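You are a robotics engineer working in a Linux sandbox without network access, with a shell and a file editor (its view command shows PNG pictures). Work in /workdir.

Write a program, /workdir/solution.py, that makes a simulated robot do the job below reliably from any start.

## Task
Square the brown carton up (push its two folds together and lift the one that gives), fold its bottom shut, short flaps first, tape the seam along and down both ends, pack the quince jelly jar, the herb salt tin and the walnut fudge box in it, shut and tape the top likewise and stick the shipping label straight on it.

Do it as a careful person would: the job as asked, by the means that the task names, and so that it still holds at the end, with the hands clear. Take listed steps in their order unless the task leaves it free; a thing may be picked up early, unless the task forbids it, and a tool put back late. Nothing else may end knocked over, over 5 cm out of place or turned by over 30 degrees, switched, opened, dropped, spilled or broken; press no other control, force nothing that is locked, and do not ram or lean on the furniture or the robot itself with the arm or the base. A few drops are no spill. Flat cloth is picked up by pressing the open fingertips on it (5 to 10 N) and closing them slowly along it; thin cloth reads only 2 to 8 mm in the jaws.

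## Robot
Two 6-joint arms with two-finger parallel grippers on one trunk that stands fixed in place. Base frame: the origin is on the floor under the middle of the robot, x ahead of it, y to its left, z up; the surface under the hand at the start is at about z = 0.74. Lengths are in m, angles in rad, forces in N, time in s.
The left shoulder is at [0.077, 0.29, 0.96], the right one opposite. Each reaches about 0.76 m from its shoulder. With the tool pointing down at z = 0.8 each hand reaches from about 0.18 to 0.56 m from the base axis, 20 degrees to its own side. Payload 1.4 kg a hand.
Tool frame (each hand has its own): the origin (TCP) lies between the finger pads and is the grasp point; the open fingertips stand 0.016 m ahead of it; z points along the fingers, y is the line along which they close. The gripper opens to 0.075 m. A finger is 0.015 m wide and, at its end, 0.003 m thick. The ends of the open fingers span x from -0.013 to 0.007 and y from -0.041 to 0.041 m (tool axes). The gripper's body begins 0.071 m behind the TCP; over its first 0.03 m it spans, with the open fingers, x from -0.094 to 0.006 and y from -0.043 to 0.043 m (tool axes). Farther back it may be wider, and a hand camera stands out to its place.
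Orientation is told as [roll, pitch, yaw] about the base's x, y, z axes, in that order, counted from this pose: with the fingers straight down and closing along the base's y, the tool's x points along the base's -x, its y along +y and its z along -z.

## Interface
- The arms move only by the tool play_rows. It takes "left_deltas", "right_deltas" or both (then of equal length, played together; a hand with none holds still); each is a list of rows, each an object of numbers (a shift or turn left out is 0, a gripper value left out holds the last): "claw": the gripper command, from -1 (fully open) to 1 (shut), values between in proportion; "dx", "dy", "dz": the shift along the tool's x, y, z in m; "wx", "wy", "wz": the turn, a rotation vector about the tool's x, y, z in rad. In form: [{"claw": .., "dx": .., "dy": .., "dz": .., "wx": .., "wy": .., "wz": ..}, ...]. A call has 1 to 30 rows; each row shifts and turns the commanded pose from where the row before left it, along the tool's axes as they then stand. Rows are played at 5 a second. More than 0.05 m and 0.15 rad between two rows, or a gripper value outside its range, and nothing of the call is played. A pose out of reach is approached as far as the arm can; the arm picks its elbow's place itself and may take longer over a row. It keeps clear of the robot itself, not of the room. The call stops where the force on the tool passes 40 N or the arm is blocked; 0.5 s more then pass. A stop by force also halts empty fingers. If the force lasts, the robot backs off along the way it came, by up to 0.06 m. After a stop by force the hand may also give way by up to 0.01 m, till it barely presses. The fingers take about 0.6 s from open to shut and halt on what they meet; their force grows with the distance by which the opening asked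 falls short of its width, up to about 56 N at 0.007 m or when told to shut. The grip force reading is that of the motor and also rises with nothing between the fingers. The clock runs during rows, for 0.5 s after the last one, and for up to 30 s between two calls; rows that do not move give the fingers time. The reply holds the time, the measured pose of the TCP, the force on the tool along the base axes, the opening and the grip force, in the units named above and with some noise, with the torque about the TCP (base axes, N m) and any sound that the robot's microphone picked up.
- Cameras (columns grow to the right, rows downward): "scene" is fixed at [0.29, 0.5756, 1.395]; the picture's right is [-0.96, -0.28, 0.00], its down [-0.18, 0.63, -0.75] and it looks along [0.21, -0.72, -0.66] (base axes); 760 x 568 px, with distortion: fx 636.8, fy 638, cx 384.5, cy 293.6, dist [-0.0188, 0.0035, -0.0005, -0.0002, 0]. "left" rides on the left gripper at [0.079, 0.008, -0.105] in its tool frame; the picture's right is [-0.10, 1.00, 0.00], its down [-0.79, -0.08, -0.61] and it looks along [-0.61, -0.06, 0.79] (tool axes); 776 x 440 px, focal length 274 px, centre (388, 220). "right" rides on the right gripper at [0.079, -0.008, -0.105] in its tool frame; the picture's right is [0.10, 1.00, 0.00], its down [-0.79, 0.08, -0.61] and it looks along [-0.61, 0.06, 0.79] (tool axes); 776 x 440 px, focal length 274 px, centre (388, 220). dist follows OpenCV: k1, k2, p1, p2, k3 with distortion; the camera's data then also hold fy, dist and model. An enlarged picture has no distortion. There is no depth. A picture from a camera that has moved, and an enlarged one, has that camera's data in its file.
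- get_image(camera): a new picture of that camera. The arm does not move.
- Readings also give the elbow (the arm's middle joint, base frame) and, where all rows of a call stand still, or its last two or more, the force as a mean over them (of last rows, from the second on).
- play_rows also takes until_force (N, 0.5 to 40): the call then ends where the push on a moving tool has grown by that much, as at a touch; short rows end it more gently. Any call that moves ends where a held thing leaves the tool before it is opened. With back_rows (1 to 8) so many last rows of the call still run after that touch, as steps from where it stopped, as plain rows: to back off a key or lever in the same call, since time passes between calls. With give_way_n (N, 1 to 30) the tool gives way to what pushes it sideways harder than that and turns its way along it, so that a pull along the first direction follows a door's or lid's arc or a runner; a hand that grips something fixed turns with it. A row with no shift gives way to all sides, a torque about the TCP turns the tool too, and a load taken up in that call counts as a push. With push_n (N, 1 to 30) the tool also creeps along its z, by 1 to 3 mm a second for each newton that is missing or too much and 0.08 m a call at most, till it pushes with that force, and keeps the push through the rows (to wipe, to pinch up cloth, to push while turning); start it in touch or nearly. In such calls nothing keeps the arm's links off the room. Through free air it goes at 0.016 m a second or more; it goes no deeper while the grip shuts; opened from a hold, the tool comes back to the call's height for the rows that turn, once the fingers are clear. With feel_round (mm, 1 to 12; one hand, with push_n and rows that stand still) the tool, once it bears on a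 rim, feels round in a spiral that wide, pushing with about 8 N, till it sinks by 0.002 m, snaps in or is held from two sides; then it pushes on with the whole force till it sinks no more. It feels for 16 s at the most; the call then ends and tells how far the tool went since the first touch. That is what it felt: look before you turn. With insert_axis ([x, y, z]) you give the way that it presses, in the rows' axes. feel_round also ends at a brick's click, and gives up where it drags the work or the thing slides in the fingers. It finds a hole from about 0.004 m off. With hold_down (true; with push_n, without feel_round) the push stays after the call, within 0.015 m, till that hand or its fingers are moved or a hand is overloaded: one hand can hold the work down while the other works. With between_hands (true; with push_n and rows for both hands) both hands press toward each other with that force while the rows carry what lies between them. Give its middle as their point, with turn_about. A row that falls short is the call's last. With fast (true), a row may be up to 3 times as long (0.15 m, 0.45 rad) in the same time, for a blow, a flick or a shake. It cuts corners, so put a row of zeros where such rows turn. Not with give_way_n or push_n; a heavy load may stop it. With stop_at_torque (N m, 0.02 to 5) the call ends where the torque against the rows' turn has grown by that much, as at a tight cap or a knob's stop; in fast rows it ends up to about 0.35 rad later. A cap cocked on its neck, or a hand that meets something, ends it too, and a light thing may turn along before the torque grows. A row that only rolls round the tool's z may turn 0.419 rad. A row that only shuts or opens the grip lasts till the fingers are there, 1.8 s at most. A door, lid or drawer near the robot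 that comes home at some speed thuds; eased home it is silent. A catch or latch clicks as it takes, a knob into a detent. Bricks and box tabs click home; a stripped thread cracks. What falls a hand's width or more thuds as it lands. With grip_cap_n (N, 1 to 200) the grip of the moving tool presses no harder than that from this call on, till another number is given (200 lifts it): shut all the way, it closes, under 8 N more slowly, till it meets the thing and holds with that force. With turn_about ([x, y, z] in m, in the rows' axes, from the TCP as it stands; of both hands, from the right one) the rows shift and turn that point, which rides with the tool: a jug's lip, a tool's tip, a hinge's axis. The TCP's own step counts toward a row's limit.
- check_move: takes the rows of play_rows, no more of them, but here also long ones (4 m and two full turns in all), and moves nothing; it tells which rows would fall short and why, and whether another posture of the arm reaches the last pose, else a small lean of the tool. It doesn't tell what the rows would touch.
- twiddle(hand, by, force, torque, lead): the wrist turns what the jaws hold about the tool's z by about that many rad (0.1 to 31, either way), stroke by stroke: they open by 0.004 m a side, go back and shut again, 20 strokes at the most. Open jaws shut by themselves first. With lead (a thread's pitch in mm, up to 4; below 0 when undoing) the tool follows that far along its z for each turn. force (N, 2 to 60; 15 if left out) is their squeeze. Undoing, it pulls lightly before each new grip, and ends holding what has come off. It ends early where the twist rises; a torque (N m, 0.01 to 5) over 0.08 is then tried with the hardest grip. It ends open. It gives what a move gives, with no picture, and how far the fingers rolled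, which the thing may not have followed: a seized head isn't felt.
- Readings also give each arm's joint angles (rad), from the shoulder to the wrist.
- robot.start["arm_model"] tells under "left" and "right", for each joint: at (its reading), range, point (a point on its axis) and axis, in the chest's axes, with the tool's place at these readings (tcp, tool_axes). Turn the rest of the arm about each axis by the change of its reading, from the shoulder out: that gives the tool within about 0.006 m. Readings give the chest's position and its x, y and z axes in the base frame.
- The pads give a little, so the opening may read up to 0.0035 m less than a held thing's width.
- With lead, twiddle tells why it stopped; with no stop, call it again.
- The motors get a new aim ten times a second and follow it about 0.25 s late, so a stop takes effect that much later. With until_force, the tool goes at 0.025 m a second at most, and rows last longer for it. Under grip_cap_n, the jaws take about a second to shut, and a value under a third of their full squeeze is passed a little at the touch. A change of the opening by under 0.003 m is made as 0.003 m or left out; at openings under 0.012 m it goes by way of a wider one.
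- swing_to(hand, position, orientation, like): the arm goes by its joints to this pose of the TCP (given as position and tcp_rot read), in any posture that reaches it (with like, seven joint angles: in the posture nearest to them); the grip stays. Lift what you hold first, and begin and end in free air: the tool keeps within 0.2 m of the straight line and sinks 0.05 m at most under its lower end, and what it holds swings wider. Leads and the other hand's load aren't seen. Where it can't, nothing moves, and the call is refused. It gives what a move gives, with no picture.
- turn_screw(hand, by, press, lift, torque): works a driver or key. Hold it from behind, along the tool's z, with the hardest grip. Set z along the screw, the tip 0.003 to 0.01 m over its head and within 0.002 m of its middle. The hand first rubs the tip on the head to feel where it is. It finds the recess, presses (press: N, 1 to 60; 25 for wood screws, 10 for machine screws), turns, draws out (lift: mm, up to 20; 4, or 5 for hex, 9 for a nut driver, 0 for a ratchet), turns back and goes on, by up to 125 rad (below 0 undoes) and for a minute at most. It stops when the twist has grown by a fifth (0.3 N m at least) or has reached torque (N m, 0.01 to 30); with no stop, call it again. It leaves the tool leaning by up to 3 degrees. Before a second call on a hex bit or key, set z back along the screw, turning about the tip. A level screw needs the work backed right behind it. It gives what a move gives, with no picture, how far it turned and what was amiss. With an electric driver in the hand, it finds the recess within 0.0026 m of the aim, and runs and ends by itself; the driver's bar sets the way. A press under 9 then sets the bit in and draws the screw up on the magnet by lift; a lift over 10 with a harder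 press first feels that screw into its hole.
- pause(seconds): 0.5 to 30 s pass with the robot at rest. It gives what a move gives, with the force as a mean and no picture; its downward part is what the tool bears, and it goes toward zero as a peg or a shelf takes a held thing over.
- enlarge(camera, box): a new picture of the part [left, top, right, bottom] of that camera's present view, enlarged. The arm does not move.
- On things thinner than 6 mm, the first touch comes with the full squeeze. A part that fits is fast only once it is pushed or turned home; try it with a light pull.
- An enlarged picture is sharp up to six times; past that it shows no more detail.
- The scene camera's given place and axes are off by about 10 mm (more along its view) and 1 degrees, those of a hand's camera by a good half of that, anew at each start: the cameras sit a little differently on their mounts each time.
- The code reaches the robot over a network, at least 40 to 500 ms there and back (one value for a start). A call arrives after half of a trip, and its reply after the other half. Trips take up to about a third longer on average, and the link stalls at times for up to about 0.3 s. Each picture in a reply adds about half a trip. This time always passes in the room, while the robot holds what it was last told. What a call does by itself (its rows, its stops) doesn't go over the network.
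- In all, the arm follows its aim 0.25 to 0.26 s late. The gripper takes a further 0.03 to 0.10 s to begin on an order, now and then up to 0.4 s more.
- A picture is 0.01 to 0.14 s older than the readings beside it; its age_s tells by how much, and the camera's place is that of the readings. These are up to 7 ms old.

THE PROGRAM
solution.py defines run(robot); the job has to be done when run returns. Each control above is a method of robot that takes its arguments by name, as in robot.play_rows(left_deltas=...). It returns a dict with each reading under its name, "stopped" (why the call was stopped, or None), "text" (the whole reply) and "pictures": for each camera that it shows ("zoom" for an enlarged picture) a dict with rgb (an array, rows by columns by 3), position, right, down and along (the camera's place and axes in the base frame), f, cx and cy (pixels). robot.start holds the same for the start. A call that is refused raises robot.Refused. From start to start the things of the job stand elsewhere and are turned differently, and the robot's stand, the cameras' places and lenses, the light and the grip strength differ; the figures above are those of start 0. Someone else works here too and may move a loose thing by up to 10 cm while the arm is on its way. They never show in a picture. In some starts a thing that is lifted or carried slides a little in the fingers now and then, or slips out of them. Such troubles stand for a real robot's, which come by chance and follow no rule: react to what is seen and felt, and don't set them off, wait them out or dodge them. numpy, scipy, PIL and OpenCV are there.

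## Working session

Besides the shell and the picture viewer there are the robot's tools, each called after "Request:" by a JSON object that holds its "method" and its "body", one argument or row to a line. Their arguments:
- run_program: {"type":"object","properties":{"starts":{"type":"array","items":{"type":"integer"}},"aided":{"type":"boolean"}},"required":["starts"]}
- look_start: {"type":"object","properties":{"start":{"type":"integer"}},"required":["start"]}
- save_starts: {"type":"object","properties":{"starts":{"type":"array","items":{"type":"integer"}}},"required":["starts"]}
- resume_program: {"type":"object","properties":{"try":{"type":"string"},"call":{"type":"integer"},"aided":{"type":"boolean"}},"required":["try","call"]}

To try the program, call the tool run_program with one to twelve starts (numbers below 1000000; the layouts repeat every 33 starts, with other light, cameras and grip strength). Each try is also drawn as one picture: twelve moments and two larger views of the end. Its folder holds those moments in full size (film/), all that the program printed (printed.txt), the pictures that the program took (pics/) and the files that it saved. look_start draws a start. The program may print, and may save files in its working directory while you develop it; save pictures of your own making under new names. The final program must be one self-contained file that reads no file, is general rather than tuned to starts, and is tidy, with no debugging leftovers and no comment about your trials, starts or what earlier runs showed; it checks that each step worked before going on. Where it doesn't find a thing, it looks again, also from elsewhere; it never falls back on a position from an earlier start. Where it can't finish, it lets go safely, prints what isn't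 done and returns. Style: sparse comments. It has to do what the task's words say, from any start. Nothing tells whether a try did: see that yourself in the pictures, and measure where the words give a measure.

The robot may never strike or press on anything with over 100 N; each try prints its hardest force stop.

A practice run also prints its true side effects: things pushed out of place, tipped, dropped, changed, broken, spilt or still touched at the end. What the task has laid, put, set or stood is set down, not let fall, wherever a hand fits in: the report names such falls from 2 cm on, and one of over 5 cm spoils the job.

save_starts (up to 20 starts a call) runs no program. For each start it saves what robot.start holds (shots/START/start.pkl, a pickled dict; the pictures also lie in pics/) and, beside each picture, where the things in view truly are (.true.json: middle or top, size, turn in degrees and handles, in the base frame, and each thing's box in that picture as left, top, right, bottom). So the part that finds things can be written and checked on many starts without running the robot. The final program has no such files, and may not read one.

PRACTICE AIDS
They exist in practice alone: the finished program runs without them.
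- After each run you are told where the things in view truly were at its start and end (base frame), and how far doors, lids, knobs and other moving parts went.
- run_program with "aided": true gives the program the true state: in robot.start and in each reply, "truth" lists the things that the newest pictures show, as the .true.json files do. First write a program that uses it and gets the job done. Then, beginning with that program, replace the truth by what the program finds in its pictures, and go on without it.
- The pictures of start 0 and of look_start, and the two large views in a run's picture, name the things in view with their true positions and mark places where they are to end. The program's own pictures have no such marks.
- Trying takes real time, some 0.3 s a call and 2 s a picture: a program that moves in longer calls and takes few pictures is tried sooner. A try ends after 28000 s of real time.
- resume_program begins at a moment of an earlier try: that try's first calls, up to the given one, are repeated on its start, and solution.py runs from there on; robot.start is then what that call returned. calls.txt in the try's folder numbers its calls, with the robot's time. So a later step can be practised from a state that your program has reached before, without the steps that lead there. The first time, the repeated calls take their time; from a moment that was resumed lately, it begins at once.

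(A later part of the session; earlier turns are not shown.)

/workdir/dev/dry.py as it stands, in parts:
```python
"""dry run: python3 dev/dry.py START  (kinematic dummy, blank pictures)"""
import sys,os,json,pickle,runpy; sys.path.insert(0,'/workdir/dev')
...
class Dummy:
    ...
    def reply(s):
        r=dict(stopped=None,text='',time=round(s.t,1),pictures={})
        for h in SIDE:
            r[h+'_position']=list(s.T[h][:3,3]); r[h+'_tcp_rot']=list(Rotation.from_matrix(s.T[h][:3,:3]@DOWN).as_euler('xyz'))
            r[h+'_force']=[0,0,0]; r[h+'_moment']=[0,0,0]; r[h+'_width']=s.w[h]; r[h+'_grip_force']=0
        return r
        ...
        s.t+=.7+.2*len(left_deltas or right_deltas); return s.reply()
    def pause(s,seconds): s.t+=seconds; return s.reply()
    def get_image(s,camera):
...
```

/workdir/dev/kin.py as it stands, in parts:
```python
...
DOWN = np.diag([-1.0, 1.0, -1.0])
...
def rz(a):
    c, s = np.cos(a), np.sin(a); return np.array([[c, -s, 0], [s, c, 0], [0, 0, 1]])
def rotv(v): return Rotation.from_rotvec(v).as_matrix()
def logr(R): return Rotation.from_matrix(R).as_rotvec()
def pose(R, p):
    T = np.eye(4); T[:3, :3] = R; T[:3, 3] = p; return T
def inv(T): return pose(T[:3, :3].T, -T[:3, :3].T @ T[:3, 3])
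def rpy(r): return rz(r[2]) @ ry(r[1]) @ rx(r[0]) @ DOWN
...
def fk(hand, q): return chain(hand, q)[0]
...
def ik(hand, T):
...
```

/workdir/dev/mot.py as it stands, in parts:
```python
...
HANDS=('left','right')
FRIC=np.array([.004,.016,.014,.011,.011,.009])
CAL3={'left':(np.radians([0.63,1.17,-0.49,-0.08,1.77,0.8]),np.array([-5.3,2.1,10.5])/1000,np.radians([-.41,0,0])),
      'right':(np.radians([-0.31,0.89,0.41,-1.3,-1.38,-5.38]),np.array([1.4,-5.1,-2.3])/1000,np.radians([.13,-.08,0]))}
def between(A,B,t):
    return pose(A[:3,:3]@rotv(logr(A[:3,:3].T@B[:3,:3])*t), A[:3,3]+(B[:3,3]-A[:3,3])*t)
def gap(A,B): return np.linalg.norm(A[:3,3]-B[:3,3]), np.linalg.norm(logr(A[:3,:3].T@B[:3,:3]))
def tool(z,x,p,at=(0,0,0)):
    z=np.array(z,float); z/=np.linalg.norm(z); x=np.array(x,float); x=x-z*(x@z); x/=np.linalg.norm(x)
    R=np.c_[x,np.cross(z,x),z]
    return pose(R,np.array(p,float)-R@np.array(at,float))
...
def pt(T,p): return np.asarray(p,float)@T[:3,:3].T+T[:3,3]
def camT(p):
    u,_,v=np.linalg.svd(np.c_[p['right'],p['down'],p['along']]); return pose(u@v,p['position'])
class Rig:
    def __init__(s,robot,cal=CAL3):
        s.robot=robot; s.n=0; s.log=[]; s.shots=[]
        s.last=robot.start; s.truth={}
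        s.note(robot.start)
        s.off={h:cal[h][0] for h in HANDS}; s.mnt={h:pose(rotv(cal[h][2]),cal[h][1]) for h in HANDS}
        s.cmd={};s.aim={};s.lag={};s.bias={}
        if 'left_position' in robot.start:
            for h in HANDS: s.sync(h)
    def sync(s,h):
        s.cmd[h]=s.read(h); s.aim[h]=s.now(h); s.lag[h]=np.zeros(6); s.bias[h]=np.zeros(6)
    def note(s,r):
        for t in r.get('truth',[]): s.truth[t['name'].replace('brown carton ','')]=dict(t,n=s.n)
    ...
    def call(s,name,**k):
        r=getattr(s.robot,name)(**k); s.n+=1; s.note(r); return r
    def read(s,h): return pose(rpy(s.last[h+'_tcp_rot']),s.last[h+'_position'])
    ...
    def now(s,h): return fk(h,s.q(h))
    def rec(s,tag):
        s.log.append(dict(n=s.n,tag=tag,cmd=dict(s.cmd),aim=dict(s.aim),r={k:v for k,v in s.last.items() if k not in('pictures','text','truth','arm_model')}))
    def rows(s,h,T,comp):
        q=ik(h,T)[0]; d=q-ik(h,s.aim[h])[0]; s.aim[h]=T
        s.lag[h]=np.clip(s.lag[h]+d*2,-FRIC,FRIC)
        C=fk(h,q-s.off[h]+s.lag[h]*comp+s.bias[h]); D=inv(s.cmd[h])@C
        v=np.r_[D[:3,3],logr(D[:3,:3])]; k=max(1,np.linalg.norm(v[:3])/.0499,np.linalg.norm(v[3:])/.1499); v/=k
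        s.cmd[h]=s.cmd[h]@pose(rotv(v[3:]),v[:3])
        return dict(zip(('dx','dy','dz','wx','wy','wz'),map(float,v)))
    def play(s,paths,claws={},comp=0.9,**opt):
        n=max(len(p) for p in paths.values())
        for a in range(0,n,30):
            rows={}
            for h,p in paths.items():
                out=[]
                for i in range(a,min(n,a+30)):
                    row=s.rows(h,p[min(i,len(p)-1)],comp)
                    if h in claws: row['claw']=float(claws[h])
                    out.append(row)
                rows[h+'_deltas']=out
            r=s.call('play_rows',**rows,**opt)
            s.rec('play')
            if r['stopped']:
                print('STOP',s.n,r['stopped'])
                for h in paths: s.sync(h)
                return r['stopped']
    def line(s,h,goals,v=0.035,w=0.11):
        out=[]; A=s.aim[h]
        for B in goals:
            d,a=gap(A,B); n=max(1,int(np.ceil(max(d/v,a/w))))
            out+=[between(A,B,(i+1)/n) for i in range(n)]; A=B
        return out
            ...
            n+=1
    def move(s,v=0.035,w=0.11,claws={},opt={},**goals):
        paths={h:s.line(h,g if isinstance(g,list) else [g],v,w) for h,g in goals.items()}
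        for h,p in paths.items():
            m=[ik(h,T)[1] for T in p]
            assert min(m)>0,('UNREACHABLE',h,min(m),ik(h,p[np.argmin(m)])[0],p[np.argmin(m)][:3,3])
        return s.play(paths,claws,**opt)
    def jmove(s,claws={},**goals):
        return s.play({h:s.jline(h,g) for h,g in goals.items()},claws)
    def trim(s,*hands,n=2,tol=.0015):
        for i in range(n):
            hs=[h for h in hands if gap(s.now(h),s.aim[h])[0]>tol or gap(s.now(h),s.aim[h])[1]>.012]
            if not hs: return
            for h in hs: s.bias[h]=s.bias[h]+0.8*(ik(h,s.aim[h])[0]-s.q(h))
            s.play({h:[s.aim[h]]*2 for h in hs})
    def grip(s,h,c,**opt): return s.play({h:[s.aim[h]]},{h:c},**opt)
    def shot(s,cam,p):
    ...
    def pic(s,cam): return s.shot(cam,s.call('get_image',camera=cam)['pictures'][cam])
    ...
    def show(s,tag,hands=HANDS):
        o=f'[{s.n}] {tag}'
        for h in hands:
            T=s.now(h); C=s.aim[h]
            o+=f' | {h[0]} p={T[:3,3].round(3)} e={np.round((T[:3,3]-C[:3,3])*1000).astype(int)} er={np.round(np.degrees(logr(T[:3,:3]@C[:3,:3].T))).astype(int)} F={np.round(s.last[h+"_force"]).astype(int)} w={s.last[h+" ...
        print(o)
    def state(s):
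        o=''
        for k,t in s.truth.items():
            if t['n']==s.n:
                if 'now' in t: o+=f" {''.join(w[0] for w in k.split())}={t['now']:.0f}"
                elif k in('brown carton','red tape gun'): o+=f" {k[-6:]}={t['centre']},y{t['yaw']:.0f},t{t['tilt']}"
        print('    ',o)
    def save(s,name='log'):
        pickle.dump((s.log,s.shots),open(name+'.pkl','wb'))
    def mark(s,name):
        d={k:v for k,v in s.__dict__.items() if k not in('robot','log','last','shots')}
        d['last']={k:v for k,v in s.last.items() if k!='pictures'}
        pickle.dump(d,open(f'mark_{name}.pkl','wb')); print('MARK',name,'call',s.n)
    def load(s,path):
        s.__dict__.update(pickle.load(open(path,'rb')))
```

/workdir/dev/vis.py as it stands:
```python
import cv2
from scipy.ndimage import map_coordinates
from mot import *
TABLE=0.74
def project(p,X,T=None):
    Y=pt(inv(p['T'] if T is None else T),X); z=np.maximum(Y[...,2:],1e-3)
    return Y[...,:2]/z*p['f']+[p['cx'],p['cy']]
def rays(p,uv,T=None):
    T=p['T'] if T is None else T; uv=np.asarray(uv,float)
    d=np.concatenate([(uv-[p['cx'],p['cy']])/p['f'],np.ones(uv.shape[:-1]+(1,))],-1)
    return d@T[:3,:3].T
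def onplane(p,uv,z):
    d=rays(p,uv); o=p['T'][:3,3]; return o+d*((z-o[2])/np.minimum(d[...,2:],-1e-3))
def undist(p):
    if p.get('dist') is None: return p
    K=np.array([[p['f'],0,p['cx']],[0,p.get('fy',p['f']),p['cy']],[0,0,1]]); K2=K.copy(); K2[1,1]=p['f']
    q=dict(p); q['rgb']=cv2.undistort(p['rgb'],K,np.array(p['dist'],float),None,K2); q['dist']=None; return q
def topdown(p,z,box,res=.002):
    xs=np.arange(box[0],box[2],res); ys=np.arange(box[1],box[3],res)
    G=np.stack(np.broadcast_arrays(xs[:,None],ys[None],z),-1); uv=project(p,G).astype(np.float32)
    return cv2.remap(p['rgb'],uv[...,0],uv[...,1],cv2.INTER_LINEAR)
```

View /workdir/tmp/a.png

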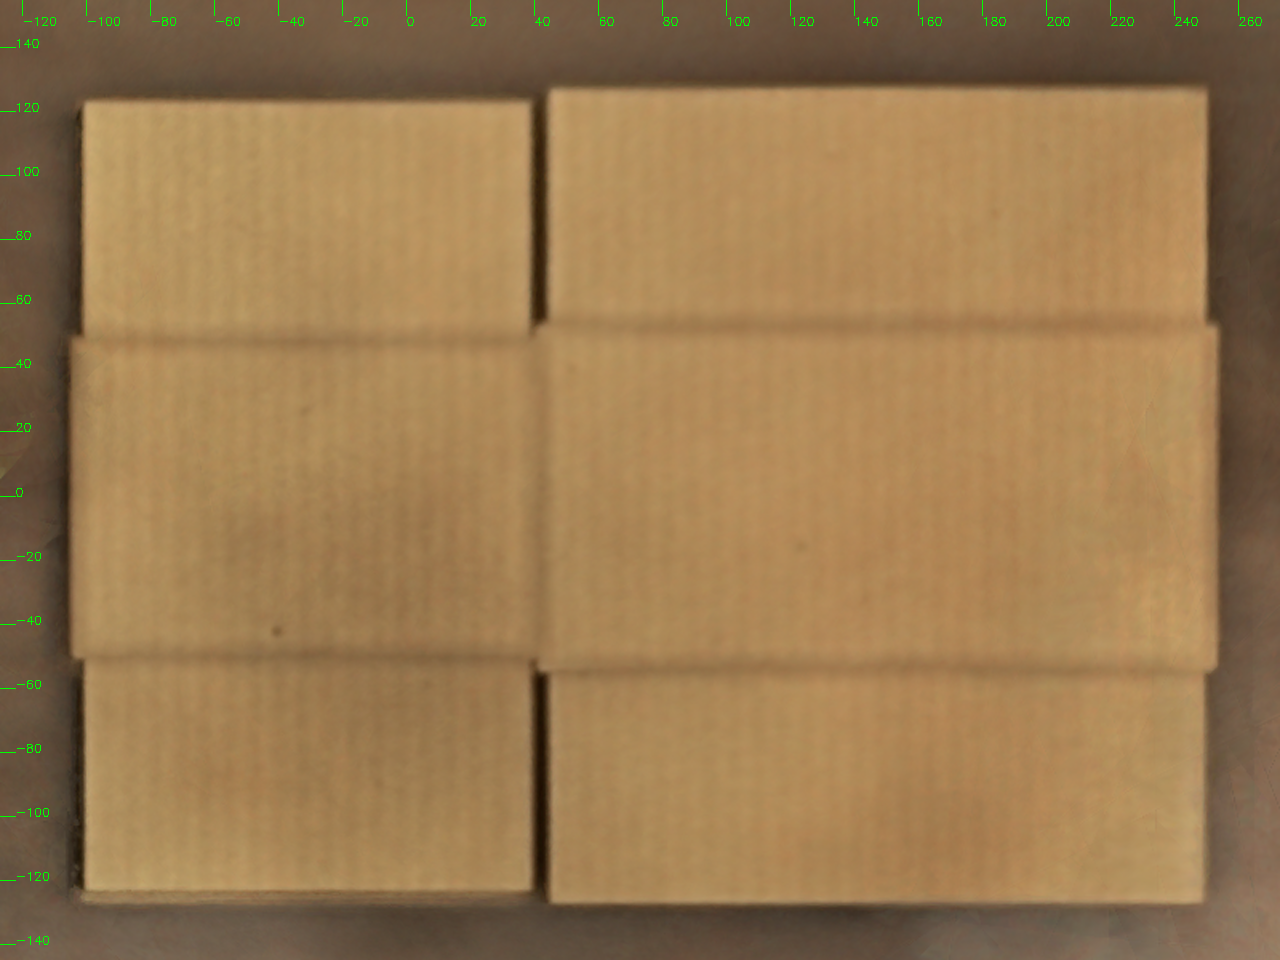

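```bash
cd /workdir; cat >> dev/vis.py <<'E'

# ---- hand shape
PROFILE=np.array([[.007,.016,.003],[-.002,.016,.003],[.007,0,.005],[-.018,0,.005],[.007,-.02,.012],[-.038,-.02,.012],[.007,-.037,.02],[-.057,-.037,.02],[.007,-.052,.025],[-.093,-.052,.025],[.007,-.066,.025],[-.093,-.066,.025]])
def corners(lo,hi): return np.array([[x,y,z] for x in (lo[0],hi[0]) for y in (lo[1],hi[1]) for z in (lo[2],hi[2])])
def hand_parts(width):
    parts=[]
    for s in (-1,1):
        for k in range(0,10,2):
            P=PROFILE[k:k+4]
            parts.append(np.array([[x,s*(width/2+t*u),z] for x,z,t in P for u in (0,1)]))
    parts.append(corners([-.097,-.043,-.087],[.007,.043,-.060]))
    parts.append(corners([-.073,-.029,-.2],[-.015,.029,-.087]))
    return parts
def own_mask(p,hand,width,grow=9):
    m=np.zeros(p['rgb'].shape[:2],np.uint8); T=inv(p['T'])@p['hands'][hand]
    for P in hand_parts(width):
        Y=pt(T,P); Y=Y[Y[:,2]>.01]
        if len(Y)>2:
            uv=np.clip(Y[:,:2]/Y[:,2:]*p['f']+[p['cx'],p['cy']],-3000,3000)
            cv2.fillConvexPoly(m,cv2.convexHull(uv.astype(np.int32)),1)
    return cv2.dilate(m,np.ones((2*grow+1,)*2,np.uint8))>0

def solve(f,x,steps=4,eps=1e-5):
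    """Gauss-Newton; f gives residuals in sigmas and the count of those that may be outliers."""
    x=np.array(x,float)
    for _ in range(steps):
        r,n=f(x); w=np.ones(len(r)); w[:n]=1/(1+r[:n]**2)
        J=np.array([f(x+eps*e)[0]-r for e in np.eye(len(x))]).T/eps
        x-=np.linalg.solve(J.T@(J*w[:,None]),J.T@(w*r))
    return x

def seg(a,b,n,step=.008):
    a,b=np.array(a,float),np.array(b,float); k=max(2,int(np.linalg.norm(b-a)/step))
    P=a+(b-a)*((np.arange(k)+.5)/k)[:,None]
    return np.c_[P,np.tile((b-a)/np.linalg.norm(b-a),(k,1)),np.tile(n,(k,1))]
def flat_edges():
    z=lambda x:.0075+.005*min(1,(x+.105)/.145)
    E=[seg([-.105,-.046,z(-.105)],[-.105,.046,z(-.105)],[-1,0,0]),seg([.25,-.05,z(1)],[.25,.05,z(1)],[1,0,0])]
    for s in (-1,1):
        for x,n,y in ((-.1015,-1,.12),(.2465,1,.124)): E.append(seg([x,s*.057,z(x)],[x,s*y,z(x)],[n,0,0]))
        E.append(seg([-.098,s*.1225,z(-.098)],[.034,s*.1225,z(.034)],[0,s,0]))
        E.append(seg([.047,s*.1265,z(1)],[.243,s*.1265,z(1)],[0,s,0]))
    return np.vstack(E)
def moved(E,T): return np.c_[pt(T,E[:,:3]),E[:,3:6]@T[:3,:3].T,E[:,6:9]@T[:3,:3].T]
def find_edges(p,F,E,reach,least,signed=True):
    """Strongest step of F across each model edge: (index, pixel, outward normal)."""
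    uv=project(p,E[:,:3]); t=project(p,E[:,:3]+E[:,3:6]*.001)-uv; t/=np.linalg.norm(t,axis=1)[:,None]+1e-9
    n=t[:,::-1]*[1,-1]; n*=np.where(((project(p,E[:,:3]+E[:,6:9]*.001)-uv)*n).sum(1)<0,-1,1)[:,None]
    s=np.arange(-reach-1,reach+1.01,.5)
    G=uv[:,None,None]+s[None,:,None,None]*n[:,None,None]+np.arange(-2,3)[None,None,:,None]*t[:,None,None]
    V=map_coordinates(F,[G[...,1],G[...,0]],order=1,cval=np.nan).mean(2)
    D=V[:,:-4]-V[:,4:]
    if not signed: D=np.abs(D)
    seen=np.isfinite(D[:,D.shape[1]//2]); D=np.nan_to_num(D)
    k=np.clip((D*(1-.4*(s[2:-2]/reach)**2)).argmax(1),1,D.shape[1]-2); i=np.arange(len(D))
    a,b,c=D[i,k-1],D[i,k],D[i,k+1]
    ok=seen&(b>least)&(b>=a)&(b>=c)&(a!=0)&(c!=0)
    off=s[k+2]+.25*(a-c)/np.minimum(a-2*b+c,-1e-9)
    return np.flatnonzero(ok),(uv+off[:,None]*n)[ok],n[ok],seen
def logred(p):
    F=np.log(cv2.GaussianBlur(p['rgb'][...,0].astype(np.float32),(0,0),.6)+8); F[p['mask']]=np.nan; return F
def planar(x,z=TABLE): return pose(rz(x[2]),[x[0],x[1],z])

SIGMA=np.r_[np.radians([.7,.8,1,1.5,2,4]),[.006]*3,np.radians([.5]*3)]
def camera_of(p,y):
    return fk(p['cam'],p['q']+y[:6])@pose(rotv(y[9:12]),y[6:9])@p['mount']
def matches(pics):
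    sift=cv2.SIFT_create(1500,contrastThreshold=0.012); K=[];D=[];out=[]
    for p in pics:
        k,d=sift.detectAndCompute(cv2.cvtColor(p['rgb'],cv2.COLOR_RGB2GRAY),(~p['mask']).astype(np.uint8))
        K.append(rays(p,np.array([x.pt for x in k])-.25+PIX,np.eye(4))); D.append(np.sqrt(d/d.sum(1,keepdims=True)))
    for i in range(len(pics)):
        for j in range(i):
            S=D[i]@D[j].T; o=np.argpartition(-S,1,axis=1)[:,:2]; r=np.arange(len(S))
            d=2-2*S[r[:,None],o]
            a=np.flatnonzero((d[:,0]<.6*d[:,1])&(S.argmax(0)[o[:,0]]==r)); u,v=K[i][a],K[j][o[a,0]]
            ok=np.abs(skew(pics[i]['T'],pics[j]['T'],u,v))<.15; u,v=u[ok],v[ok]
            if len(u)<12: continue
            _,m=cv2.findEssentialMat(u[:,:2],v[:,:2],np.eye(3),cv2.RANSAC,.999,1.2/pics[i]['f'])
            if m is not None and m.sum()>=10:
                k=np.flatnonzero(m); k=k[::1+len(k)//60]; out.append((i,j,u[k],v[k]))
    return out
PIX=0.5
def skew(A,B,u,v):
    u=u@A[:3,:3].T; v=v@B[:3,:3].T; t=B[:3,3]-A[:3,3]
    a,b=np.cross(t,u),np.cross(t,v)
    return (a*v).sum(1)/np.sqrt((a*a+b*b).sum(1))
def calibrate(pics,M,x,rounds,carton):
    E=flat_edges(); k={'left':0,'right':12}
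    def cams(x): return [camera_of(p,x[k[p['cam']]:][:12]) for p in pics]
    for sigma,reach in rounds:
        found=[]
        for p,T in zip(pics,cams(x)):
            p['T']=T
            if carton:
                W=moved(E,planar(x[24:])); d=W[:,:3]-T[:3,3]
                far=np.flatnonzero((d*W[:,6:]).sum(1)/np.linalg.norm(d,axis=1)>-.12)
                i,uv,n,_=find_edges(p,logred(p),W[far],reach,.12); found.append((E[far[i],:3],uv,n))
        x0=x.copy()
        def f(x):
            C=cams(x); r=[skew(C[i],C[j],u,v)*pics[i]['f']/sigma for i,j,u,v in M]
            r+=[((project(p,pt(planar(x[24:]),P),T)-uv)*n).sum(1)/sigma for p,T,(P,uv,n) in zip(pics,C,found)]
            r=np.concatenate(r); return np.r_[r,3*x[:24]/np.tile(SIGMA,2),x[24:]-x0[24:]],len(r)
        x=solve(f,x,2)
    for p,T in zip(pics,cams(x)): p['T']=T
    r,n=f(x); ne=sum(len(a[0]) for a in found)
    return x,(np.median(np.abs(r[:n-ne]))*sigma,np.median(np.abs(r[n-ne:n]))*sigma if ne else 0,n-ne,ne)
E
cat > tmp/t5.py <<'E'
import sys,time; sys.path.insert(0,'/workdir/dev')
import vis
from vis import *
pics,truth,st=pickle.load(open('../runs/005_start3/pics.pkl','rb'))
def prep(sel):
    P=[]
    for h,n,p,l in sel:
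        p=dict(p); T=pose(rpy(l['r'][h+'_tcp_rot']),l['r'][h+'_position'])
        p.update(cam=h,q=ik(h,T)[0],T=camT(p),hands={h:T}); p['mount']=inv(T)@p['T']; p['mask']=own_mask(p,h,.075,25); P.append(p)
    return P
for sel,pix,dc in ((pics[0::4],0,0),(pics[1::4],0,0),(pics[0::2],0,0),(pics[0::2],0,-.5)):
    vis.PIX=pix
    t=time.time(); P=prep(sel)
    for p in P: p['cx']+=dc;p['cy']+=dc
    M=matches(P); x=np.r_[np.zeros(24),.445,-.167,-np.pi/2]
    x,q=calibrate(P,M,x,[(15,0),(6,0),(2,0),(1,0)],False)
    x,q=calibrate(P,M,x,[(3,14),(2,6),(1,3),(.7,2)],True); print(len(P),len(M),np.round(q,3),time.time()-t,x[24:26],np.degrees(x[26]))
    for k in (0,12): print('   ',np.degrees(x[k:k+6]).round(2),(x[k+6:k+9]*1000).round(1),np.degrees(x[k+9:k+12]).round(2))
    if dc==0: pickle.dump(x,open('/workdir/dev/cal3.pkl','wb'))
E
cd tmp; python3 t5.py
```

```text
12 27 [  0.6     0.245 630.    520.   ] 2.4103829860687256 [ 0.4444 -0.1627] -89.38750390047994
    [ 0.64  0.83  0.35 -0.9   2.33  0.63] [-4.1  4.8  0.8] [ 0.1  -0.19 -0.04]
    [ 0.29  0.49 -0.64 -0.43 -1.51 -5.44] [ 2.7 -4.7 -3.7] [ 0.15 -0.04 -0.06]
12 17 [  0.79    0.332 351.    542.   ] 1.9939050674438477 [ 0.4399 -0.1699] -90.03851499367333
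    [ 0.7   0.22 -0.08  0.26  1.53  0.13] [-3.4  6.5  5.9] [-0.15 -0.24 -0.04]
    [-0.3  -0.41  0.66 -0.48 -1.26 -5.04] [-0.7 -3.5 -2.5] [ 0.34  0.01 -0.06]
24 119 [   0.54     0.376 2988.     928.   ] 7.3676934242248535 [ 0.4425 -0.1704] -90.09270128177019
    [ 0.92  1.21 -1.33  0.54  1.87  0.68] [-5.5  4.1  7.3] [-0.31 -0.29 -0.03]
    [-0.81  0.37 -0.34 -0.16 -1.5  -5.98] [ 4.3 -4.  -4.4] [ 0.16 -0.49 -0.07]
24 119 [   0.53     0.367 2993.     898.   ] 7.415652751922607 [ 0.4424 -0.1704] -90.05890672379012
    [ 0.92  1.18 -1.22  0.44  1.86  0.64] [-4.9  3.9  7.4] [-0.28 -0.24 -0.03]
    [-0.82  0.33 -0.25 -0.24 -1.51 -5.98] [ 4.6 -4.6 -4.3] [ 0.19 -0.42 -0.07]
```

```bash
cd /workdir; python3 - <<'E'
s=open('dev/vis.py').read()
i=s.index('def calibrate(')
s=s[:i].replace('PIX=0.5','PIX=0.0')+'''def nudge(T,v): return T@pose(rotv(v[3:]),v[:3])
def calibrate(pics,M,x,rounds,carton,fix=0):
    """x: joint offsets and camera mount of each arm, then the flat carton's x, y and yaw."""
    E=flat_edges(); N=len(pics); col={'left':0,'right':12}; e=1e-6; I=np.eye(6)*e; x=x.copy()
    loose=np.r_[[.0007]*3,[.002]*3]
    for sigma,reach in rounds:
        terms=[]
        for i,j,u,v in M:
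            terms.append(((i,j),lambda A,B,u=u,v=v:skew(A,B,u,v)*pics[0]['f'],.6))
        for i,p in enumerate(pics if carton else []):
            W=moved(E,planar(x[24:])); d=W[:,:3]-p['T'][:3,3]
            far=np.flatnonzero((d*W[:,6:]).sum(1)/np.linalg.norm(d,axis=1)>-.12)
            k,uv,n,_=find_edges(p,logred(p),W[far],reach,.12)
            terms.append(((i,N),lambda A,B,p=p,P=E[far[k],:3],uv=uv,n=n:((project(p,pt(B,P),A)-uv)*n).sum(1),.5))
        for _ in range(2):
            C=[p['T'] for p in pics]+[planar(x[24:])]
            H=np.zeros((6*N+30,)*2); g=np.zeros(6*N+30); left=[]
            def add(idx,J,r,w): H[np.ix_(idx,idx)]+=J.T@(J*w[:,None]); g[idx]+=J.T@(w*r)
            for (i,j),f,share in terms:
                r=f(C[i],C[j]); left.append(np.abs(r))
                J=np.array([f(nudge(C[i],d),C[j])-r for d in I]+[f(C[i],nudge(C[j],d))-r for d in I]).T/e
                add(np.r_[6*i:6*i+6,6*j:6*j+6],J,r,share/(sigma**2+r*r))
            for i,p in enumerate(pics):
                k=col[p['cam']]; y=x[k:k+12]
                def miss(y): D=inv(camera_of(p,y))@C[i]; return np.r_[D[:3,3],logr(D[:3,:3])]
                r=miss(y); J=np.c_[np.eye(6),np.array([miss(y+d)-r for d in np.eye(12)*e]).T/e]
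                add(np.r_[6*i:6*i+6,6*N+6+k:6*N+18+k],J,r,loose**-2)
            add(np.r_[6*N+6:6*N+30],np.eye(24),x[:24],np.tile(SIGMA,2)**-2)
            add(np.r_[6*N:6*N+6],np.eye(6),np.zeros(6),np.array([1+fix,1+fix,1e12,1e12,1e12,1+fix]))
            d=-np.linalg.solve(H,g)
            for i,p in enumerate(pics): p['T']=nudge(p['T'],d[6*i:6*i+6])
            x[:24]+=d[6*N+6:]; x[24:26]+=C[N][:2,:2]@d[6*N:6*N+2]; x[26]+=d[6*N+5]
    a=np.concatenate(left[:len(M)]); b=np.concatenate(left[len(M):]) if carton else np.zeros(1)
    return x,(np.median(a),np.median(b),len(a),len(b))
'''
open('dev/vis.py','w').write(s)
s=open('tmp/t5.py').read()
s=s[:s.index('for sel,pix')]+'''
ref=None
for sel,dc,fix in ((pics,0,1e12),(pics,0,0),(pics[0::4],0,0),(pics[1::4],0,0),(pics[0::3],0,0),(pics[1::3],0,0),(pics[2::3],0,0)):
    t=time.time(); P=prep(sel)
    M=matches(P); x=np.r_[np.zeros(24),.445,-.167,-np.pi/2]
    x,q=calibrate(P,M,x,[(15,0),(4,0),(1,0)],False)
    x,q=calibrate(P,M,x,[(3,14),(1.5,5),(.7,3),(.5,2)],True,fix); print(len(P),len(M),np.round(q,3),round(time.time()-t),x[24:26],np.degrees(x[26]).round(2))
    if ref is None: ref=x; pickle.dump(x,open('/workdir/dev/cal3.pkl','wb'))
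    for k,h,p in ((0,'left',[.43,-.06,.76]),(12,'right',[.445,-.42,.76])):
        q=ik(h,pose(rz(-.5*(h=='left'))@ry(-.3)@DOWN,p))[0]
        D=inv(planar(x[24:]))@fk(h,q+x[k:k+6]); D0=inv(planar(ref[24:]))@fk(h,q+ref[k:k+6])
        print('   ',np.degrees(x[k:k+6]).round(2),(x[k+6:k+9]*1000).round(1),np.degrees(x[k+9:k+12]).round(2),'tcp err',((D-D0)[:3,3]*1000).round(1))
'''
open('tmp/t5.py','w').write(s)
E
cd tmp; python3 t5.py
```

```text
48 421 [   0.247    0.14  9961.    2441.   ] 17 [ 0.445 -0.167] -90.0
    [ 0.68  0.45 -0.36  0.05  1.98  0.54] [-6.4  2.7  9.3] [-0.56 -0.13 -0.02] tcp err [0. 0. 0.]
    [-0.07  0.08  0.05 -0.67 -1.29 -5.31] [ 1.  -4.1 -3.1] [ 0.15 -0.22 -0.06] tcp err [0. 0. 0.]
48 421 [   0.245    0.142 9961.    2472.   ] 18 [ 0.445  -0.1711] -90.09
    [ 0.84  0.73 -0.93  0.21  1.93  0.53] [-6.8  2.8 11.4] [-0.54 -0.12 -0.02] tcp err [-1.7 -0.2  0.1]
    [-0.49 -0.04  0.21 -0.71 -1.19 -5.51] [ 1.  -4.3 -2.9] [ 0.15 -0.21 -0.06] tcp err [-1.  -1.1  0.2]
12 27 [  0.27    0.125 630.    619.   ] 2 [ 0.447  -0.1654] -89.44
    [ 0.19  0.46  0.16 -0.63  1.38  0.27] [-5.1  3.   8.7] [-0.91 -0.1  -0.02] tcp err [-0.7  0.9 -2.1]
    [ 0.25  0.61 -0.71 -0.62 -1.27 -5.52] [ 1.8 -4.6 -2.4] [ 0.23 -0.07 -0.06] tcp err [ 0.7 -0.6 -0.7]
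12 17 [  0.321   0.093 351.    667.   ] 2 [ 0.4454 -0.1707] -90.38
    [ 1.23  0.83 -0.48 -0.43  2.35  0.58] [-6.7  3.4  7.9] [-0.61 -0.24 -0.03] tcp err [ 0.3 -2.8 -2.4]
    [-0.29 -0.74  1.04 -1.11 -1.04 -5.04] [-0.4 -4.4 -1.8] [ 0.26 -0.16 -0.05] tcp err [-2.4 -1.7  1.9]
16 69 [   0.248    0.136 1640.     848.   ] 3 [ 0.4449 -0.1706] -89.85
    [ 0.84  0.74 -0.67 -0.15  1.96  0.59] [-6.2  2.3 10.1] [-0.58 -0.05 -0.02] tcp err [-1.4  0.4 -1. ]
    [-0.38 -0.35 -0.03 -0.3  -1.26 -5.66] [ 0.6 -4.1  0.1] [ 0.08 -0.15 -0.07] tcp err [-1.  -0.8  3. ]
16 27 [  0.26    0.112 563.    812.   ] 3 [ 0.4452 -0.1707] -89.99
    [ 0.61  0.46 -0.68  0.22  1.79  0.41] [-8.1  3.7 12.7] [-0.41 -0.06 -0.03] tcp err [-3.   0.6  1.3]
    [-0.39  0.04 -0.27 -0.25 -1.13 -5.64] [ 2.3 -4.5 -1.5] [ 0.17 -0.33 -0.06] tcp err [-0.6 -0.5  1.3]
16 37 [  0.246   0.107 871.    803.   ] 3 [ 0.4446 -0.1707] -90.39
    [ 0.89  0.8  -0.44 -0.42  1.92  0.32] [-6.4  3.   8.7] [-0.58 -0.14 -0.02] tcp err [-1.3 -0.9 -2.4]
    [-0.32 -0.03  0.57 -1.03 -1.05 -4.96] [-0.2 -3.3 -4.9] [ 0.39 -0.07 -0.06] tcp err [-2.1 -0.4 -1.1]
```

```bash
cd /workdir; python3 - <<'E'
s=open('dev/mot.py').read()
a=s.index("CAL3={"); b=s.index("def between")
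s=s[:a]+'''_x=pickle.load(open('/workdir/dev/cal3.pkl','rb'))
CAL3={h:(_x[k:k+6],_x[k+6:k+9],_x[k+9:k+12]) for h,k in (('left',0),('right',12))}
'''+s[b:]
s=s.replace("FRIC=np.array([.004,.016,.014,.011,.011,.009])","FRIC=np.array([.005,.019,.016,.012,.011,.009])")
s=s.replace("s.cmd={};s.aim={};s.lag={};s.bias={}","s.cmd={};s.aim={};s.lag={};s.bias={};s.extra={}")
s=s.replace("s.bias[h]=np.zeros(6)\n","s.bias[h]=np.zeros(6); s.extra[h]=np.zeros(6)\n")
a=s.index("    def rows("); b=s.index("        v=np.r_[D[:3,3]")
s=s[:a]+'''    def rows(s,h,T,comp):
        q=ik(h,T)[0]; d=q-ik(h,s.aim[h])[0]; s.aim[h]=T
        s.lag[h]=np.clip(s.lag[h]+d/.002,-1,1); s.extra[h]=s.extra[h]*np.exp(-np.abs(d)/.05)
        C=fk(h,q-s.off[h]+s.lag[h]*FRIC*comp+s.bias[h]+s.extra[h]); D=inv(s.cmd[h])@C
'''+s[b:]
s=s.replace("comp=0.9","comp=1.0").replace("aim=dict(s.aim),","aim=dict(s.aim),lag=dict(s.lag),")
a=s.index("    def line("); b=s.index("    def move(")
s=s[:a]+'''    def timed(s,P,v,w,ease=True):
        c=np.r_[0,np.cumsum([max(d/v,a/w,1e-6) for d,a in map(gap,P,P[1:])])]
        for n in range(1,999):
            k=np.arange(n); sp=np.minimum(1,np.minimum((k+1)/2,(n-k)**1.5/8)) if ease else np.ones(n)
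            if sp.sum()>=c[-1] or (n>=3 and c[-1]<.3): break
        u=np.interp(np.cumsum(sp)/sp.sum()*c[-1],c,np.arange(len(c)))
        return [between(P[min(int(t),len(P)-2)],P[min(int(t),len(P)-2)+1],t-min(int(t),len(P)-2)) for t in u]
    def line(s,h,goals,v=0.035,w=0.11): return s.timed([s.aim[h]]+goals,v,w)
    def jline(s,h,B,v=0.04,w=0.12):
        qa,_=ik(h,s.aim[h]); qb,m=ik(h,B)
        assert m>0,(h,qb,m)
        return s.timed([fk(h,qa+(qb-qa)*t) for t in np.linspace(0,1,30)],v,w)
    def home(s,h,T):
        C=fk(h,ik(h,T)[0]-s.off[h])
        s.call('swing_to',hand=h,position=C[:3,3].tolist(),orientation=Rotation.from_matrix(C[:3,:3]@DOWN).as_euler('xyz').tolist())
        s.sync(h); s.cmd[h]=C; s.aim[h]=T
'''+s[b:]
a=s.index("    def trim("); b=s.index("    def grip(")
s=s[:a]+'''    def trim(s,*hands,n=2,tol=.002):
        for i in range(n):
            hs=[h for h in hands if gap(s.now(h),s.aim[h])[0]>tol or gap(s.now(h),s.aim[h])[1]>.015]
            if not hs: return
            for h in hs:
                e=ik(h,s.aim[h])[0]-s.q(h); big=np.abs(e)>.002; same=np.sign(e)*s.lag[h]>.9
                s.extra[h]=np.where(big,np.where(same,s.extra[h]+e,0),s.extra[h]); s.lag[h]=np.where(big,np.sign(e),s.lag[h])
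            s.play({h:[s.aim[h]]*2 for h in hs})
'''+s[b:]
open('dev/mot.py','w').write(s)
s=open('dev/dry.py').read()
s=s.replace("    def pause(","    def swing_to(s,hand,position,orientation): s.T[hand]=pose(rpy(orientation),position); s.t+=2; return s.reply()\n    def pause(")
open('dev/dry.py','w').write(s)
E
cat > dev/exp.py <<'E'
from vis import *
TP=(.003,0,.016)
def start(robot,go,mark=None):
    g=Rig(robot)
    if mark and not os.environ.get('DRY'): g.load(mark)
    elif mark:
        g.load(mark); robot.T=dict(g.cmd)
    else:
        g.scene={k:v for k,v in robot.start['pictures']['scene'].items() if k!='rgb'}
    try: go(g)
    finally: g.save()
def flatC(g):
    c=g.truth['brown carton']; return pose(rz(np.radians(c['yaw'])),[*c['centre'][:2],.74])
def look(g,tag,hands=HANDS,cam='scene'): g.show(tag,hands); g.pic(cam); g.state()
E
cat > solution.py <<'E'
import sys; sys.path.insert(0,'/workdir/dev')
from exp import *
def run(robot): start(robot,go)
def go(g):
    C=flatC(g)
    def L(x,y,z): return C@tool([.3,.25,-1],[-.7,-.7,0],[x,y,z],TP)
    def R(x,y,z,a=.3): return C@tool([-a,.1,-1],[0,-1,0],[x,y,z],TP)
    g.home('left',pose(DOWN,[.33,.1,.95])); g.home('right',pose(DOWN,[.33,-.25,.95]))
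    g.jmove(left=L(-.118,-.02,.1),right=R(.268,0,.1),claws={'left':1,'right':1}); g.show('above')
    g.move(left=L(-.116,-.02,.02),right=R(.265,0,.02)); g.show('near')
    g.move(left=L(-.114,-.02,-.003),right=R(.262,0,-.003),v=.008); g.show('down')
    g.move(left=L(-.109,-.02,-.003),right=R(.244,0,-.001),v=.005); look(g,'push')
    for a in (8,20,40,60,80,90,100,110):
        t=np.radians(a); r=.145-.008
        g.move(right=R(.105+r*np.cos(t)+.004*np.sin(t),0,.002+r*np.sin(t)-.004*np.cos(t)),v=.015); look(g,f'arc{a}')
    g.mark('sq')
    for a in (100,90,80,70,50,30):
        t=np.radians(a); r=.145-.006
        g.move(right=R(.105+r*np.cos(t)+.006*np.sin(t),0,.002+r*np.sin(t)),v=.015); look(g,f'arc{a}',['right'])
    g.call('pause',seconds=3); g.pic('scene'); g.state()
E
python3 dev/dry.py 3 | tail -1
```

```text
dry ok 38.599999999999994
```

Request:
{"method": "run_program", "body": {
  "starts": [3],
  "aided": true
}}

```text
start 3: the program ran to its end; ended at 43 s after 37 calls; force stops 0; side effects: parcel left is still touched; picture: runs/010_start3/film.png
truly, at the start (base frame, m): brown carton middle [0.445, -0.167, 0.742], turned -90.0 degrees; quince jelly jar middle [0.446, 0.01, 0.777], turned -90.0 degrees; brown carton inside top [0.398, -0.167, 0.816], turned -90.0 degrees; herb salt tin middle [0.446, 0.11, 0.77], turned -90.0 degrees; walnut fudge box middle [0.317, 0.093, 0.758], turned 64.0 degrees; shipping label middle [0.559, 0.05, 0.815], turned -90.0 degrees; brown carton left bottom flap middle [0.359, -0.135, 0.748], turned to 0.0 degrees (shut 90.0, open 0.0); brown carton front bottom flap middle [0.355, -0.167, 0.742], turned to 0.0 degrees (shut 90.0, open 0.0); brown carton left wall middle [0.445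, -0.135, 0.748], turned to 2.0 degrees (shut 90.0, open 0.0); brown carton back bottom flap middle [0.355, -0.312, 0.751], turned to 0.0 degrees (shut 90.0, open 0.0); brown carton right bottom flap middle [0.359, -0.345, 0.744], turned to -0.0 degrees (shut 90.0, open 0.0); brown carton back wall middle [0.445, -0.312, 0.751], turned to 178.0 degrees (shut 90.0, open 0.0); brown carton left top flap middle [0.532, -0.135, 0.748], turned to 0.0 degrees (shut 90.0, open 0.0); brown carton front top flap middle [0.536, -0.167, 0.742], turned to 0.0 degrees (shut 90.0, open 0.0); brown carton right wall middle [0.445, -0.345, 0.744], turned to 2.0 degrees (shut 90.0, open 0.0); label stand middle [0.589, 0.05, 0.777], turned -90.0 degrees
truly, at the end (base frame, m): brown carton middle [0.445, -0.163, 0.742], turned -88.0 degrees; quince jelly jar middle [0.451, 0.026, 0.777], turned -107.0 degrees; brown carton inside top [0.398, -0.164, 0.816], turned -88.0 degrees; herb salt tin middle [0.446, 0.11, 0.77], turned -90.0 degrees; walnut fudge box middle [0.317, 0.093, 0.758], turned 64.0 degrees; shipping label middle [0.559, 0.05, 0.815], turned -90.0 degrees; brown carton left wall middle [0.444, -0.13, 0.748], turned to 2.0 degrees (shut 90.0, open 0.0); brown carton right wall middle [0.451, -0.341, 0.744], turned to 2.0 degrees (shut 90.0, open 0.0); brown carton left bottom flap middle [0.358, -0.133, 0.748], turned to 0.1 degrees (shut 90.0, open 0.0); brown carton back wall middle [0.45, -0.308, 0.751], turned to 178.0 degrees (shut 90.0, open 0.0); brown carton right bottom flap middle [0.365, -0.343, 0.744], turned to 0.1 degrees (shut 90.0, open 0.0); brown carton left top flap middle [0.531, -0.128, 0.748], turned to 0.4 degrees (shut 90.0, open 0.0); brown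 carton front bottom flap middle [0.355, -0.166, 0.742], turned to 0.0 degrees (shut 90.0, open 0.0); brown carton right top flap middle [0.537, -0.338, 0.744], turned to 0.1 degrees (shut 90.0, open 0.0); brown carton back bottom flap middle [0.36, -0.311, 0.751], turned to 0.3 degrees (shut 90.0, open 0.0); brown carton back top flap middle [0.54, -0.305, 0.751], turned to 0.3 degrees (shut 90.0, open 0.0)
truly, parts that move: brown carton left bottom flap turns from 90 (shut) to 0 (open) degrees: 0 at the start, 0 to 0.1 on the way, 0.1 at the end; brown carton front bottom flap turns from 90 (shut) to 0 (open) degrees: 0 at the start, 0 to 0 on the way, 0 at the end; brown carton left wall turns from 90 (shut) to 0 (open) degrees: 2 at the start, 2 to 2 on the way, 2 at the end; brown carton back bottom flap turns from 90 (shut) to 0 (open) degrees: 0 at the start, 0 to 0.3 on the way, 0.3 at the end; brown carton right bottom flap turns from 90 (shut) to 0 (open) degrees: -0 at the start, -0 to 0.1 on the way, 0.1 at the end; brown carton back wall turns from 90 (shut) to 0 (open) degrees: 178 at the start, 178 to 178 on the way, 178 at the end; brown carton left top flap turns from 90 (shut) to 0 (open) degrees: 0 at the start, 0 to 0.4 on the way, 0.4 at the end; brown carton front top flap turns from 90 (shut) to 0 (open) degrees: 0 at the start, 0 to 0 on the way, 0 at the end
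-1] F=[ 2 -8  1] w=0.0
      carton=[0.449, -0.147, 0.776],y-89,t19 lbf=0 fbf=0 lw=2 bbf=0 rbf=-0 bw=178 ltf=0 ftf=0 rw=2 btf=0
[16] arc80 | l p=[ 0.422 -0.031  0.756] e=[-2 25  3] er=[6 1 2] F=[-2  6  7] w=0.0 | r p=[ 0.461 -0.36   0.896] e=[ 14 -55   4] er=[-10  -4  -1] F=[  4 -13   4] w=0.0
      carton=[0.45, -0.133, 0.783],y-87,t23 lbf=0 fbf=0 lw=2 bbf=0 rbf=-0 bw=178 ltf=0 rw=2 btf=0 rtf=-0
[18] arc90 | l p=[ 0.42  -0.021  0.755] e=[-3 34  2] er=[8 1 2] F=[-2  7  6] w=0.0 | r p=[ 0.472 -0.344  0.903] e=[ 26 -63   8] er=[-12  -7  -2] F=[  5 -14   5] w=0.0
      carton=[0.453, -0.121, 0.785],y-85,t25 lbf=0 fbf=0 lw=2 bbf=0 rbf=-0 bw=178 ltf=0 rw=2 btf=0 rtf=-0
[20] arc100 | l p=[ 0.418 -0.013  0.755] e=[-5 43  2] er=[9 2 3] F=[-1  9  8] w=0.0 | r p=[ 0.482 -0.33   0.906] e=[ 36 -73  12] er=[-14 -10  -3] F=[  6 -16   7] w=0.0
      carton=[0.454, -0.11, 0.786],y-82,t25 lbf=0 fbf=0 lw=2 bbf=0 rbf=-0 bw=178 ltf=0 rw=2 btf=0 rtf=-0
[22] arc110 | l p=[ 0.417 -0.01   0.755] e=[-6 46  2] er=[10  2  3] F=[-2  9  8] w=0.0 | r p=[ 0.485 -0.325  0.902] e=[ 38 -92  14] er=[-17 -10  -4] F=[  2 -20   8] w=0.0
      carton=[0.454, -0.107, 0.785],y-82,t25 lbf=0 fbf=0 lw=2 bbf=0 rbf=-0 bw=178 ltf=0 rw=2 btf=0 rtf=-0
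MARK sq call 23
[24] arc100 | r p=[ 0.483 -0.325  0.91 ] e=[ 37 -66  15] er=[-14 -10  -3] F=[  2 -11   4] w=0.0
      carton=[0.454, -0.106, 0.787],y-82,t26 lbf=0 fbf=0 lw=2 bbf=0 rbf=-0 bw=178 ltf=0 rw=2 btf=0 rtf=-0
[26] arc90 | r p=[ 0.474 -0.331  0.903] e=[ 27 -49   7] er=[-11  -7  -2] F=[-3 -7  3] w=0.0
      carton=[0.451, -0.108, 0.786],y-84,t25 lbf=0 fbf=0 lw=2 bbf=0 rbf=-0 bw=178 ltf=0 rw=2 btf=0 rtf=-0
[28] arc80 | r p=[ 0.461 -0.338  0.898] e=[ 14 -31   4] er=[-7 -4 -1] F=[-4 -4  1] w=0.0
      carton=[0.446, -0.11, 0.784],y-86,t24 lbf=0 fbf=0 lw=2 bbf=0 rbf=-0 bw=178 ltf=0 rw=2 btf=0 rtf=-0
[30] arc70 | r p=[ 0.453 -0.346  0.889] e=[  7 -16   0] er=[-4 -2  0] F=[-5 -1  0] w=0.0
      carton=[0.444, -0.113, 0.781],y-88,t22 lbf=0 fbf=0 lw=2 bbf=0 rbf=-0 bw=178 ltf=0 rw=2 btf=0 rtf=-0
[32] arc50 | r p=[ 0.447 -0.37   0.864] e=[0 1 0] er=[0 0 0] F=[-5  1  1] w=0.0
      carton=[0.443, -0.123, 0.742],y-89,t0 lbf=0 fbf=0 lw=2 bbf=0 rbf=0 bw=178 ltf=0 ftf=0 rw=2 rtf=0
[34] arc30 | r p=[ 0.445 -0.398  0.826] e=[-2  2 -1] er=[0 0 0] F=[-6  3  0] w=0.0
      carton=[0.445, -0.163, 0.742],y-88,t0 lbf=0 fbf=0 lw=2 bbf=0 rbf=0 bw=178 ltf=0 rw=2 btf=0 rtf=0
      carton=[0.445, -0.163, 0.742],y-88,t0 lbf=0 fbf=0 lw=2 bbf=0 rbf=0 bw=178 ltf=0 rw=2 btf=0 rtf=0
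```

```bash
cd /workdir; head -16 runs/010_start3/printed.txt | cut -c1-200
```

```text
[3] above | l p=[ 0.422 -0.046  0.857] e=[-2  0  1] er=[0 0 0] F=[-4  5 -1] w=0.0 | r p=[ 0.448 -0.441  0.856] e=[ 1 -1  0] er=[0 0 0] F=[-5  4  0] w=0.0
[4] near | l p=[ 0.422 -0.048  0.778] e=[-1  0  2] er=[0 0 0] F=[1 0 2] w=0.0 | r p=[ 0.445 -0.437  0.777] e=[-1  0  1] er=[0 0 0] F=[0 0 2] w=0.0
[5] down | l p=[ 0.423 -0.05   0.755] e=[0 1 2] er=[0 0 0] F=[0 1 3] w=0.0 | r p=[ 0.446 -0.434  0.755] e=[-1  0  2] er=[0 0 0] F=[ 1 -2  4] w=0.0
[6] push | l p=[ 0.423 -0.051  0.755] e=[0 5 2] er=[1 0 0] F=[-6  6  3] w=0.0 | r p=[ 0.448 -0.423  0.756] e=[ 1 -7  1] er=[-1 -1  0] F=[ 4 -4  2] w=0.0
      carton=[0.445, -0.167, 0.742],y-90,t0 lbf=0 fbf=0 lw=2 bbf=0 rbf=-0 bw=178 ltf=0 rw=2 btf=0 pe gun=[0.464, -0.54, 0.769],y0,t0
[8] arc8 | l p=[ 0.423 -0.051  0.755] e=[0 5 2] er=[1 0 0] F=[-5  6  2] w=0.0 | r p=[ 0.446 -0.418  0.766] e=[ 0 -6 -6] er=[-1  0  0] F=[-1 -1 -2] w=0.0
      carton=[0.446, -0.164, 0.745],y-90,t2 lbf=0 fbf=0 lw=2 bbf=0 rbf=-0 bw=178 ltf=0 rw=2 btf=0 pe gun=[0.464, -0.54, 0.769],y0,t0
[10] arc20 | l p=[ 0.423 -0.051  0.755] e=[0 5 2] er=[1 0 0] F=[-5  6  3] w=0.0 | r p=[ 0.449 -0.416  0.796] e=[ 2 -9 -5] er=[-1 -1  0] F=[ 0 -2 -2] w=0.0
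      carton=[0.447, -0.163, 0.753],y-90,t6 lbf=0 fbf=0 lw=2 bbf=0 rbf=-0 bw=178 ltf=0 rw=2 btf=0 pe gun=[0.464, -0.54, 0.769],y0,t0
[12] arc40 | l p=[ 0.423 -0.05   0.756] e=[0 6 3] er=[1 0 1] F=[-4  6  3] w=0.0 | r p=[ 0.455 -0.404  0.841] e=[  9 -20  -2] er=[-3 -2  0] F=[ 1 -5 -2] w=0.0
      carton=[0.449, -0.16, 0.767],y-89,t14 lbf=0 fbf=0 lw=2 bbf=0 rbf=-0 bw=178 ltf=0 rw=2 btf=0 pe gun=[0.464, -0.54, 0.769],y0,t0
[14] arc60 | l p=[ 0.423 -0.041  0.756] e=[ 0 15  3] er=[3 0 1] F=[-3  6  4] w=0.0 | r p=[ 0.455 -0.383  0.872] e=[  8 -34  -2] er=[-6 -3 -1] F=[ 2 -8  1] w=0.0
      carton=[0.449, -0.147, 0.776],y-89,t19 lbf=0 fbf=0 lw=2 bbf=0 rbf=-0 bw=178 ltf=0 ftf=0 rw=2 btf=0
[16] arc80 | l p=[ 0.422 -0.031  0.756] e=[-2 25  3] er=[6 1 2] F=[-2  6  7] w=0.0 | r p=[ 0.461 -0.36   0.896] e=[ 14 -55   4] er=[-10  -4  -1] F=[  4 -13   4] w=0.0
      carton=[0.45, -0.133, 0.783],y-87,t23 lbf=0 fbf=0 lw=2 bbf=0 rbf=-0 bw=178 ltf=0 rw=2 btf=0 rtf=-0
[18] arc90 | l p=[ 0.42  -0.021  0.755] e=[-3 34  2] er=[8 1 2] F=[-2  7  6] w=0.0 | r p=[ 0.472 -0.344  0.903] e=[ 26 -63   8] er=[-12  -7  -2] F=[  5 -14   5] w=0.0
```

```bash
cd /workdir
cat >> dev/exp.py <<'E'
def brief(g,tag,hands=HANDS):
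    g.pic('scene'); t=g.truth; c=t['brown carton']
    o=f"[{g.n}] {tag}"
    for h in hands: o+=f" {h[0]}:e={np.round((g.now(h)-g.aim[h])[:3,3]*1000).astype(int)} F={np.round(g.last[h+'_force']).astype(int)}"
    w=[v['now'] if 'back' not in k else 180-v['now'] for k,v in t.items() if 'wall' in k and v['n']==g.n]
    print(o,'c',c['centre'],c['yaw'],c['tilt'],'wall',w[:1])
E
cat > solution.py <<'E'
import sys; sys.path.insert(0,'/workdir/dev')
from exp import *
def run(robot): start(robot,go)
def go(g):
    C=flatC(g)
    def L(x,y,z): return C@tool([.45,.25,-1],[-.7,-.7,0],[x,y,z],TP)
    def R(x,y,z,a=.5): return C@tool([-a,.1,-1],[0,-1,0],[x,y,z],TP)
    g.home('left',pose(DOWN,[.33,.1,.95])); g.home('right',pose(DOWN,[.33,-.25,.95]))
    y=-.035
    g.jmove(left=L(-.118,y,.1),right=R(.268,y,.1),claws={'left':1,'right':1})
    for zl,zr,lift in ((-.002,.005,'r'),(-.002,.008,'r'),(0.001,.007,'r'),(-.001,.004,'l')):
        g.move(left=L(-.118,y,.015),right=R(.265,y,.02))
        g.move(left=L(-.114,y,zl),right=R(.258,y,zr),v=.008)
        g.move(left=L(-.109,y,zl),right=R(.25,y,zr),v=.005); brief(g,f'touch {zl} {zr}')
        g.move(left=L(-.085,y,zl),right=R(.225,y,zr),v=.008); brief(g,'push')
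        if lift=='r': g.move(right=R(.225,y,zr+.02),v=.008)
        else: g.move(left=L(-.085,y,zl+.025),v=.008)
        brief(g,'lift')
        g.move(left=L(-.109,y,zl+.002),right=R(.25,y,zr),v=.008)
        g.move(left=L(-.118,y,.005),right=R(.265,y,.01),v=.008); brief(g,'off'); C=flatC(g)
E
python3 dev/dry.py 3 | tail -1
```

```text
dry ok 54.30000000000001
```

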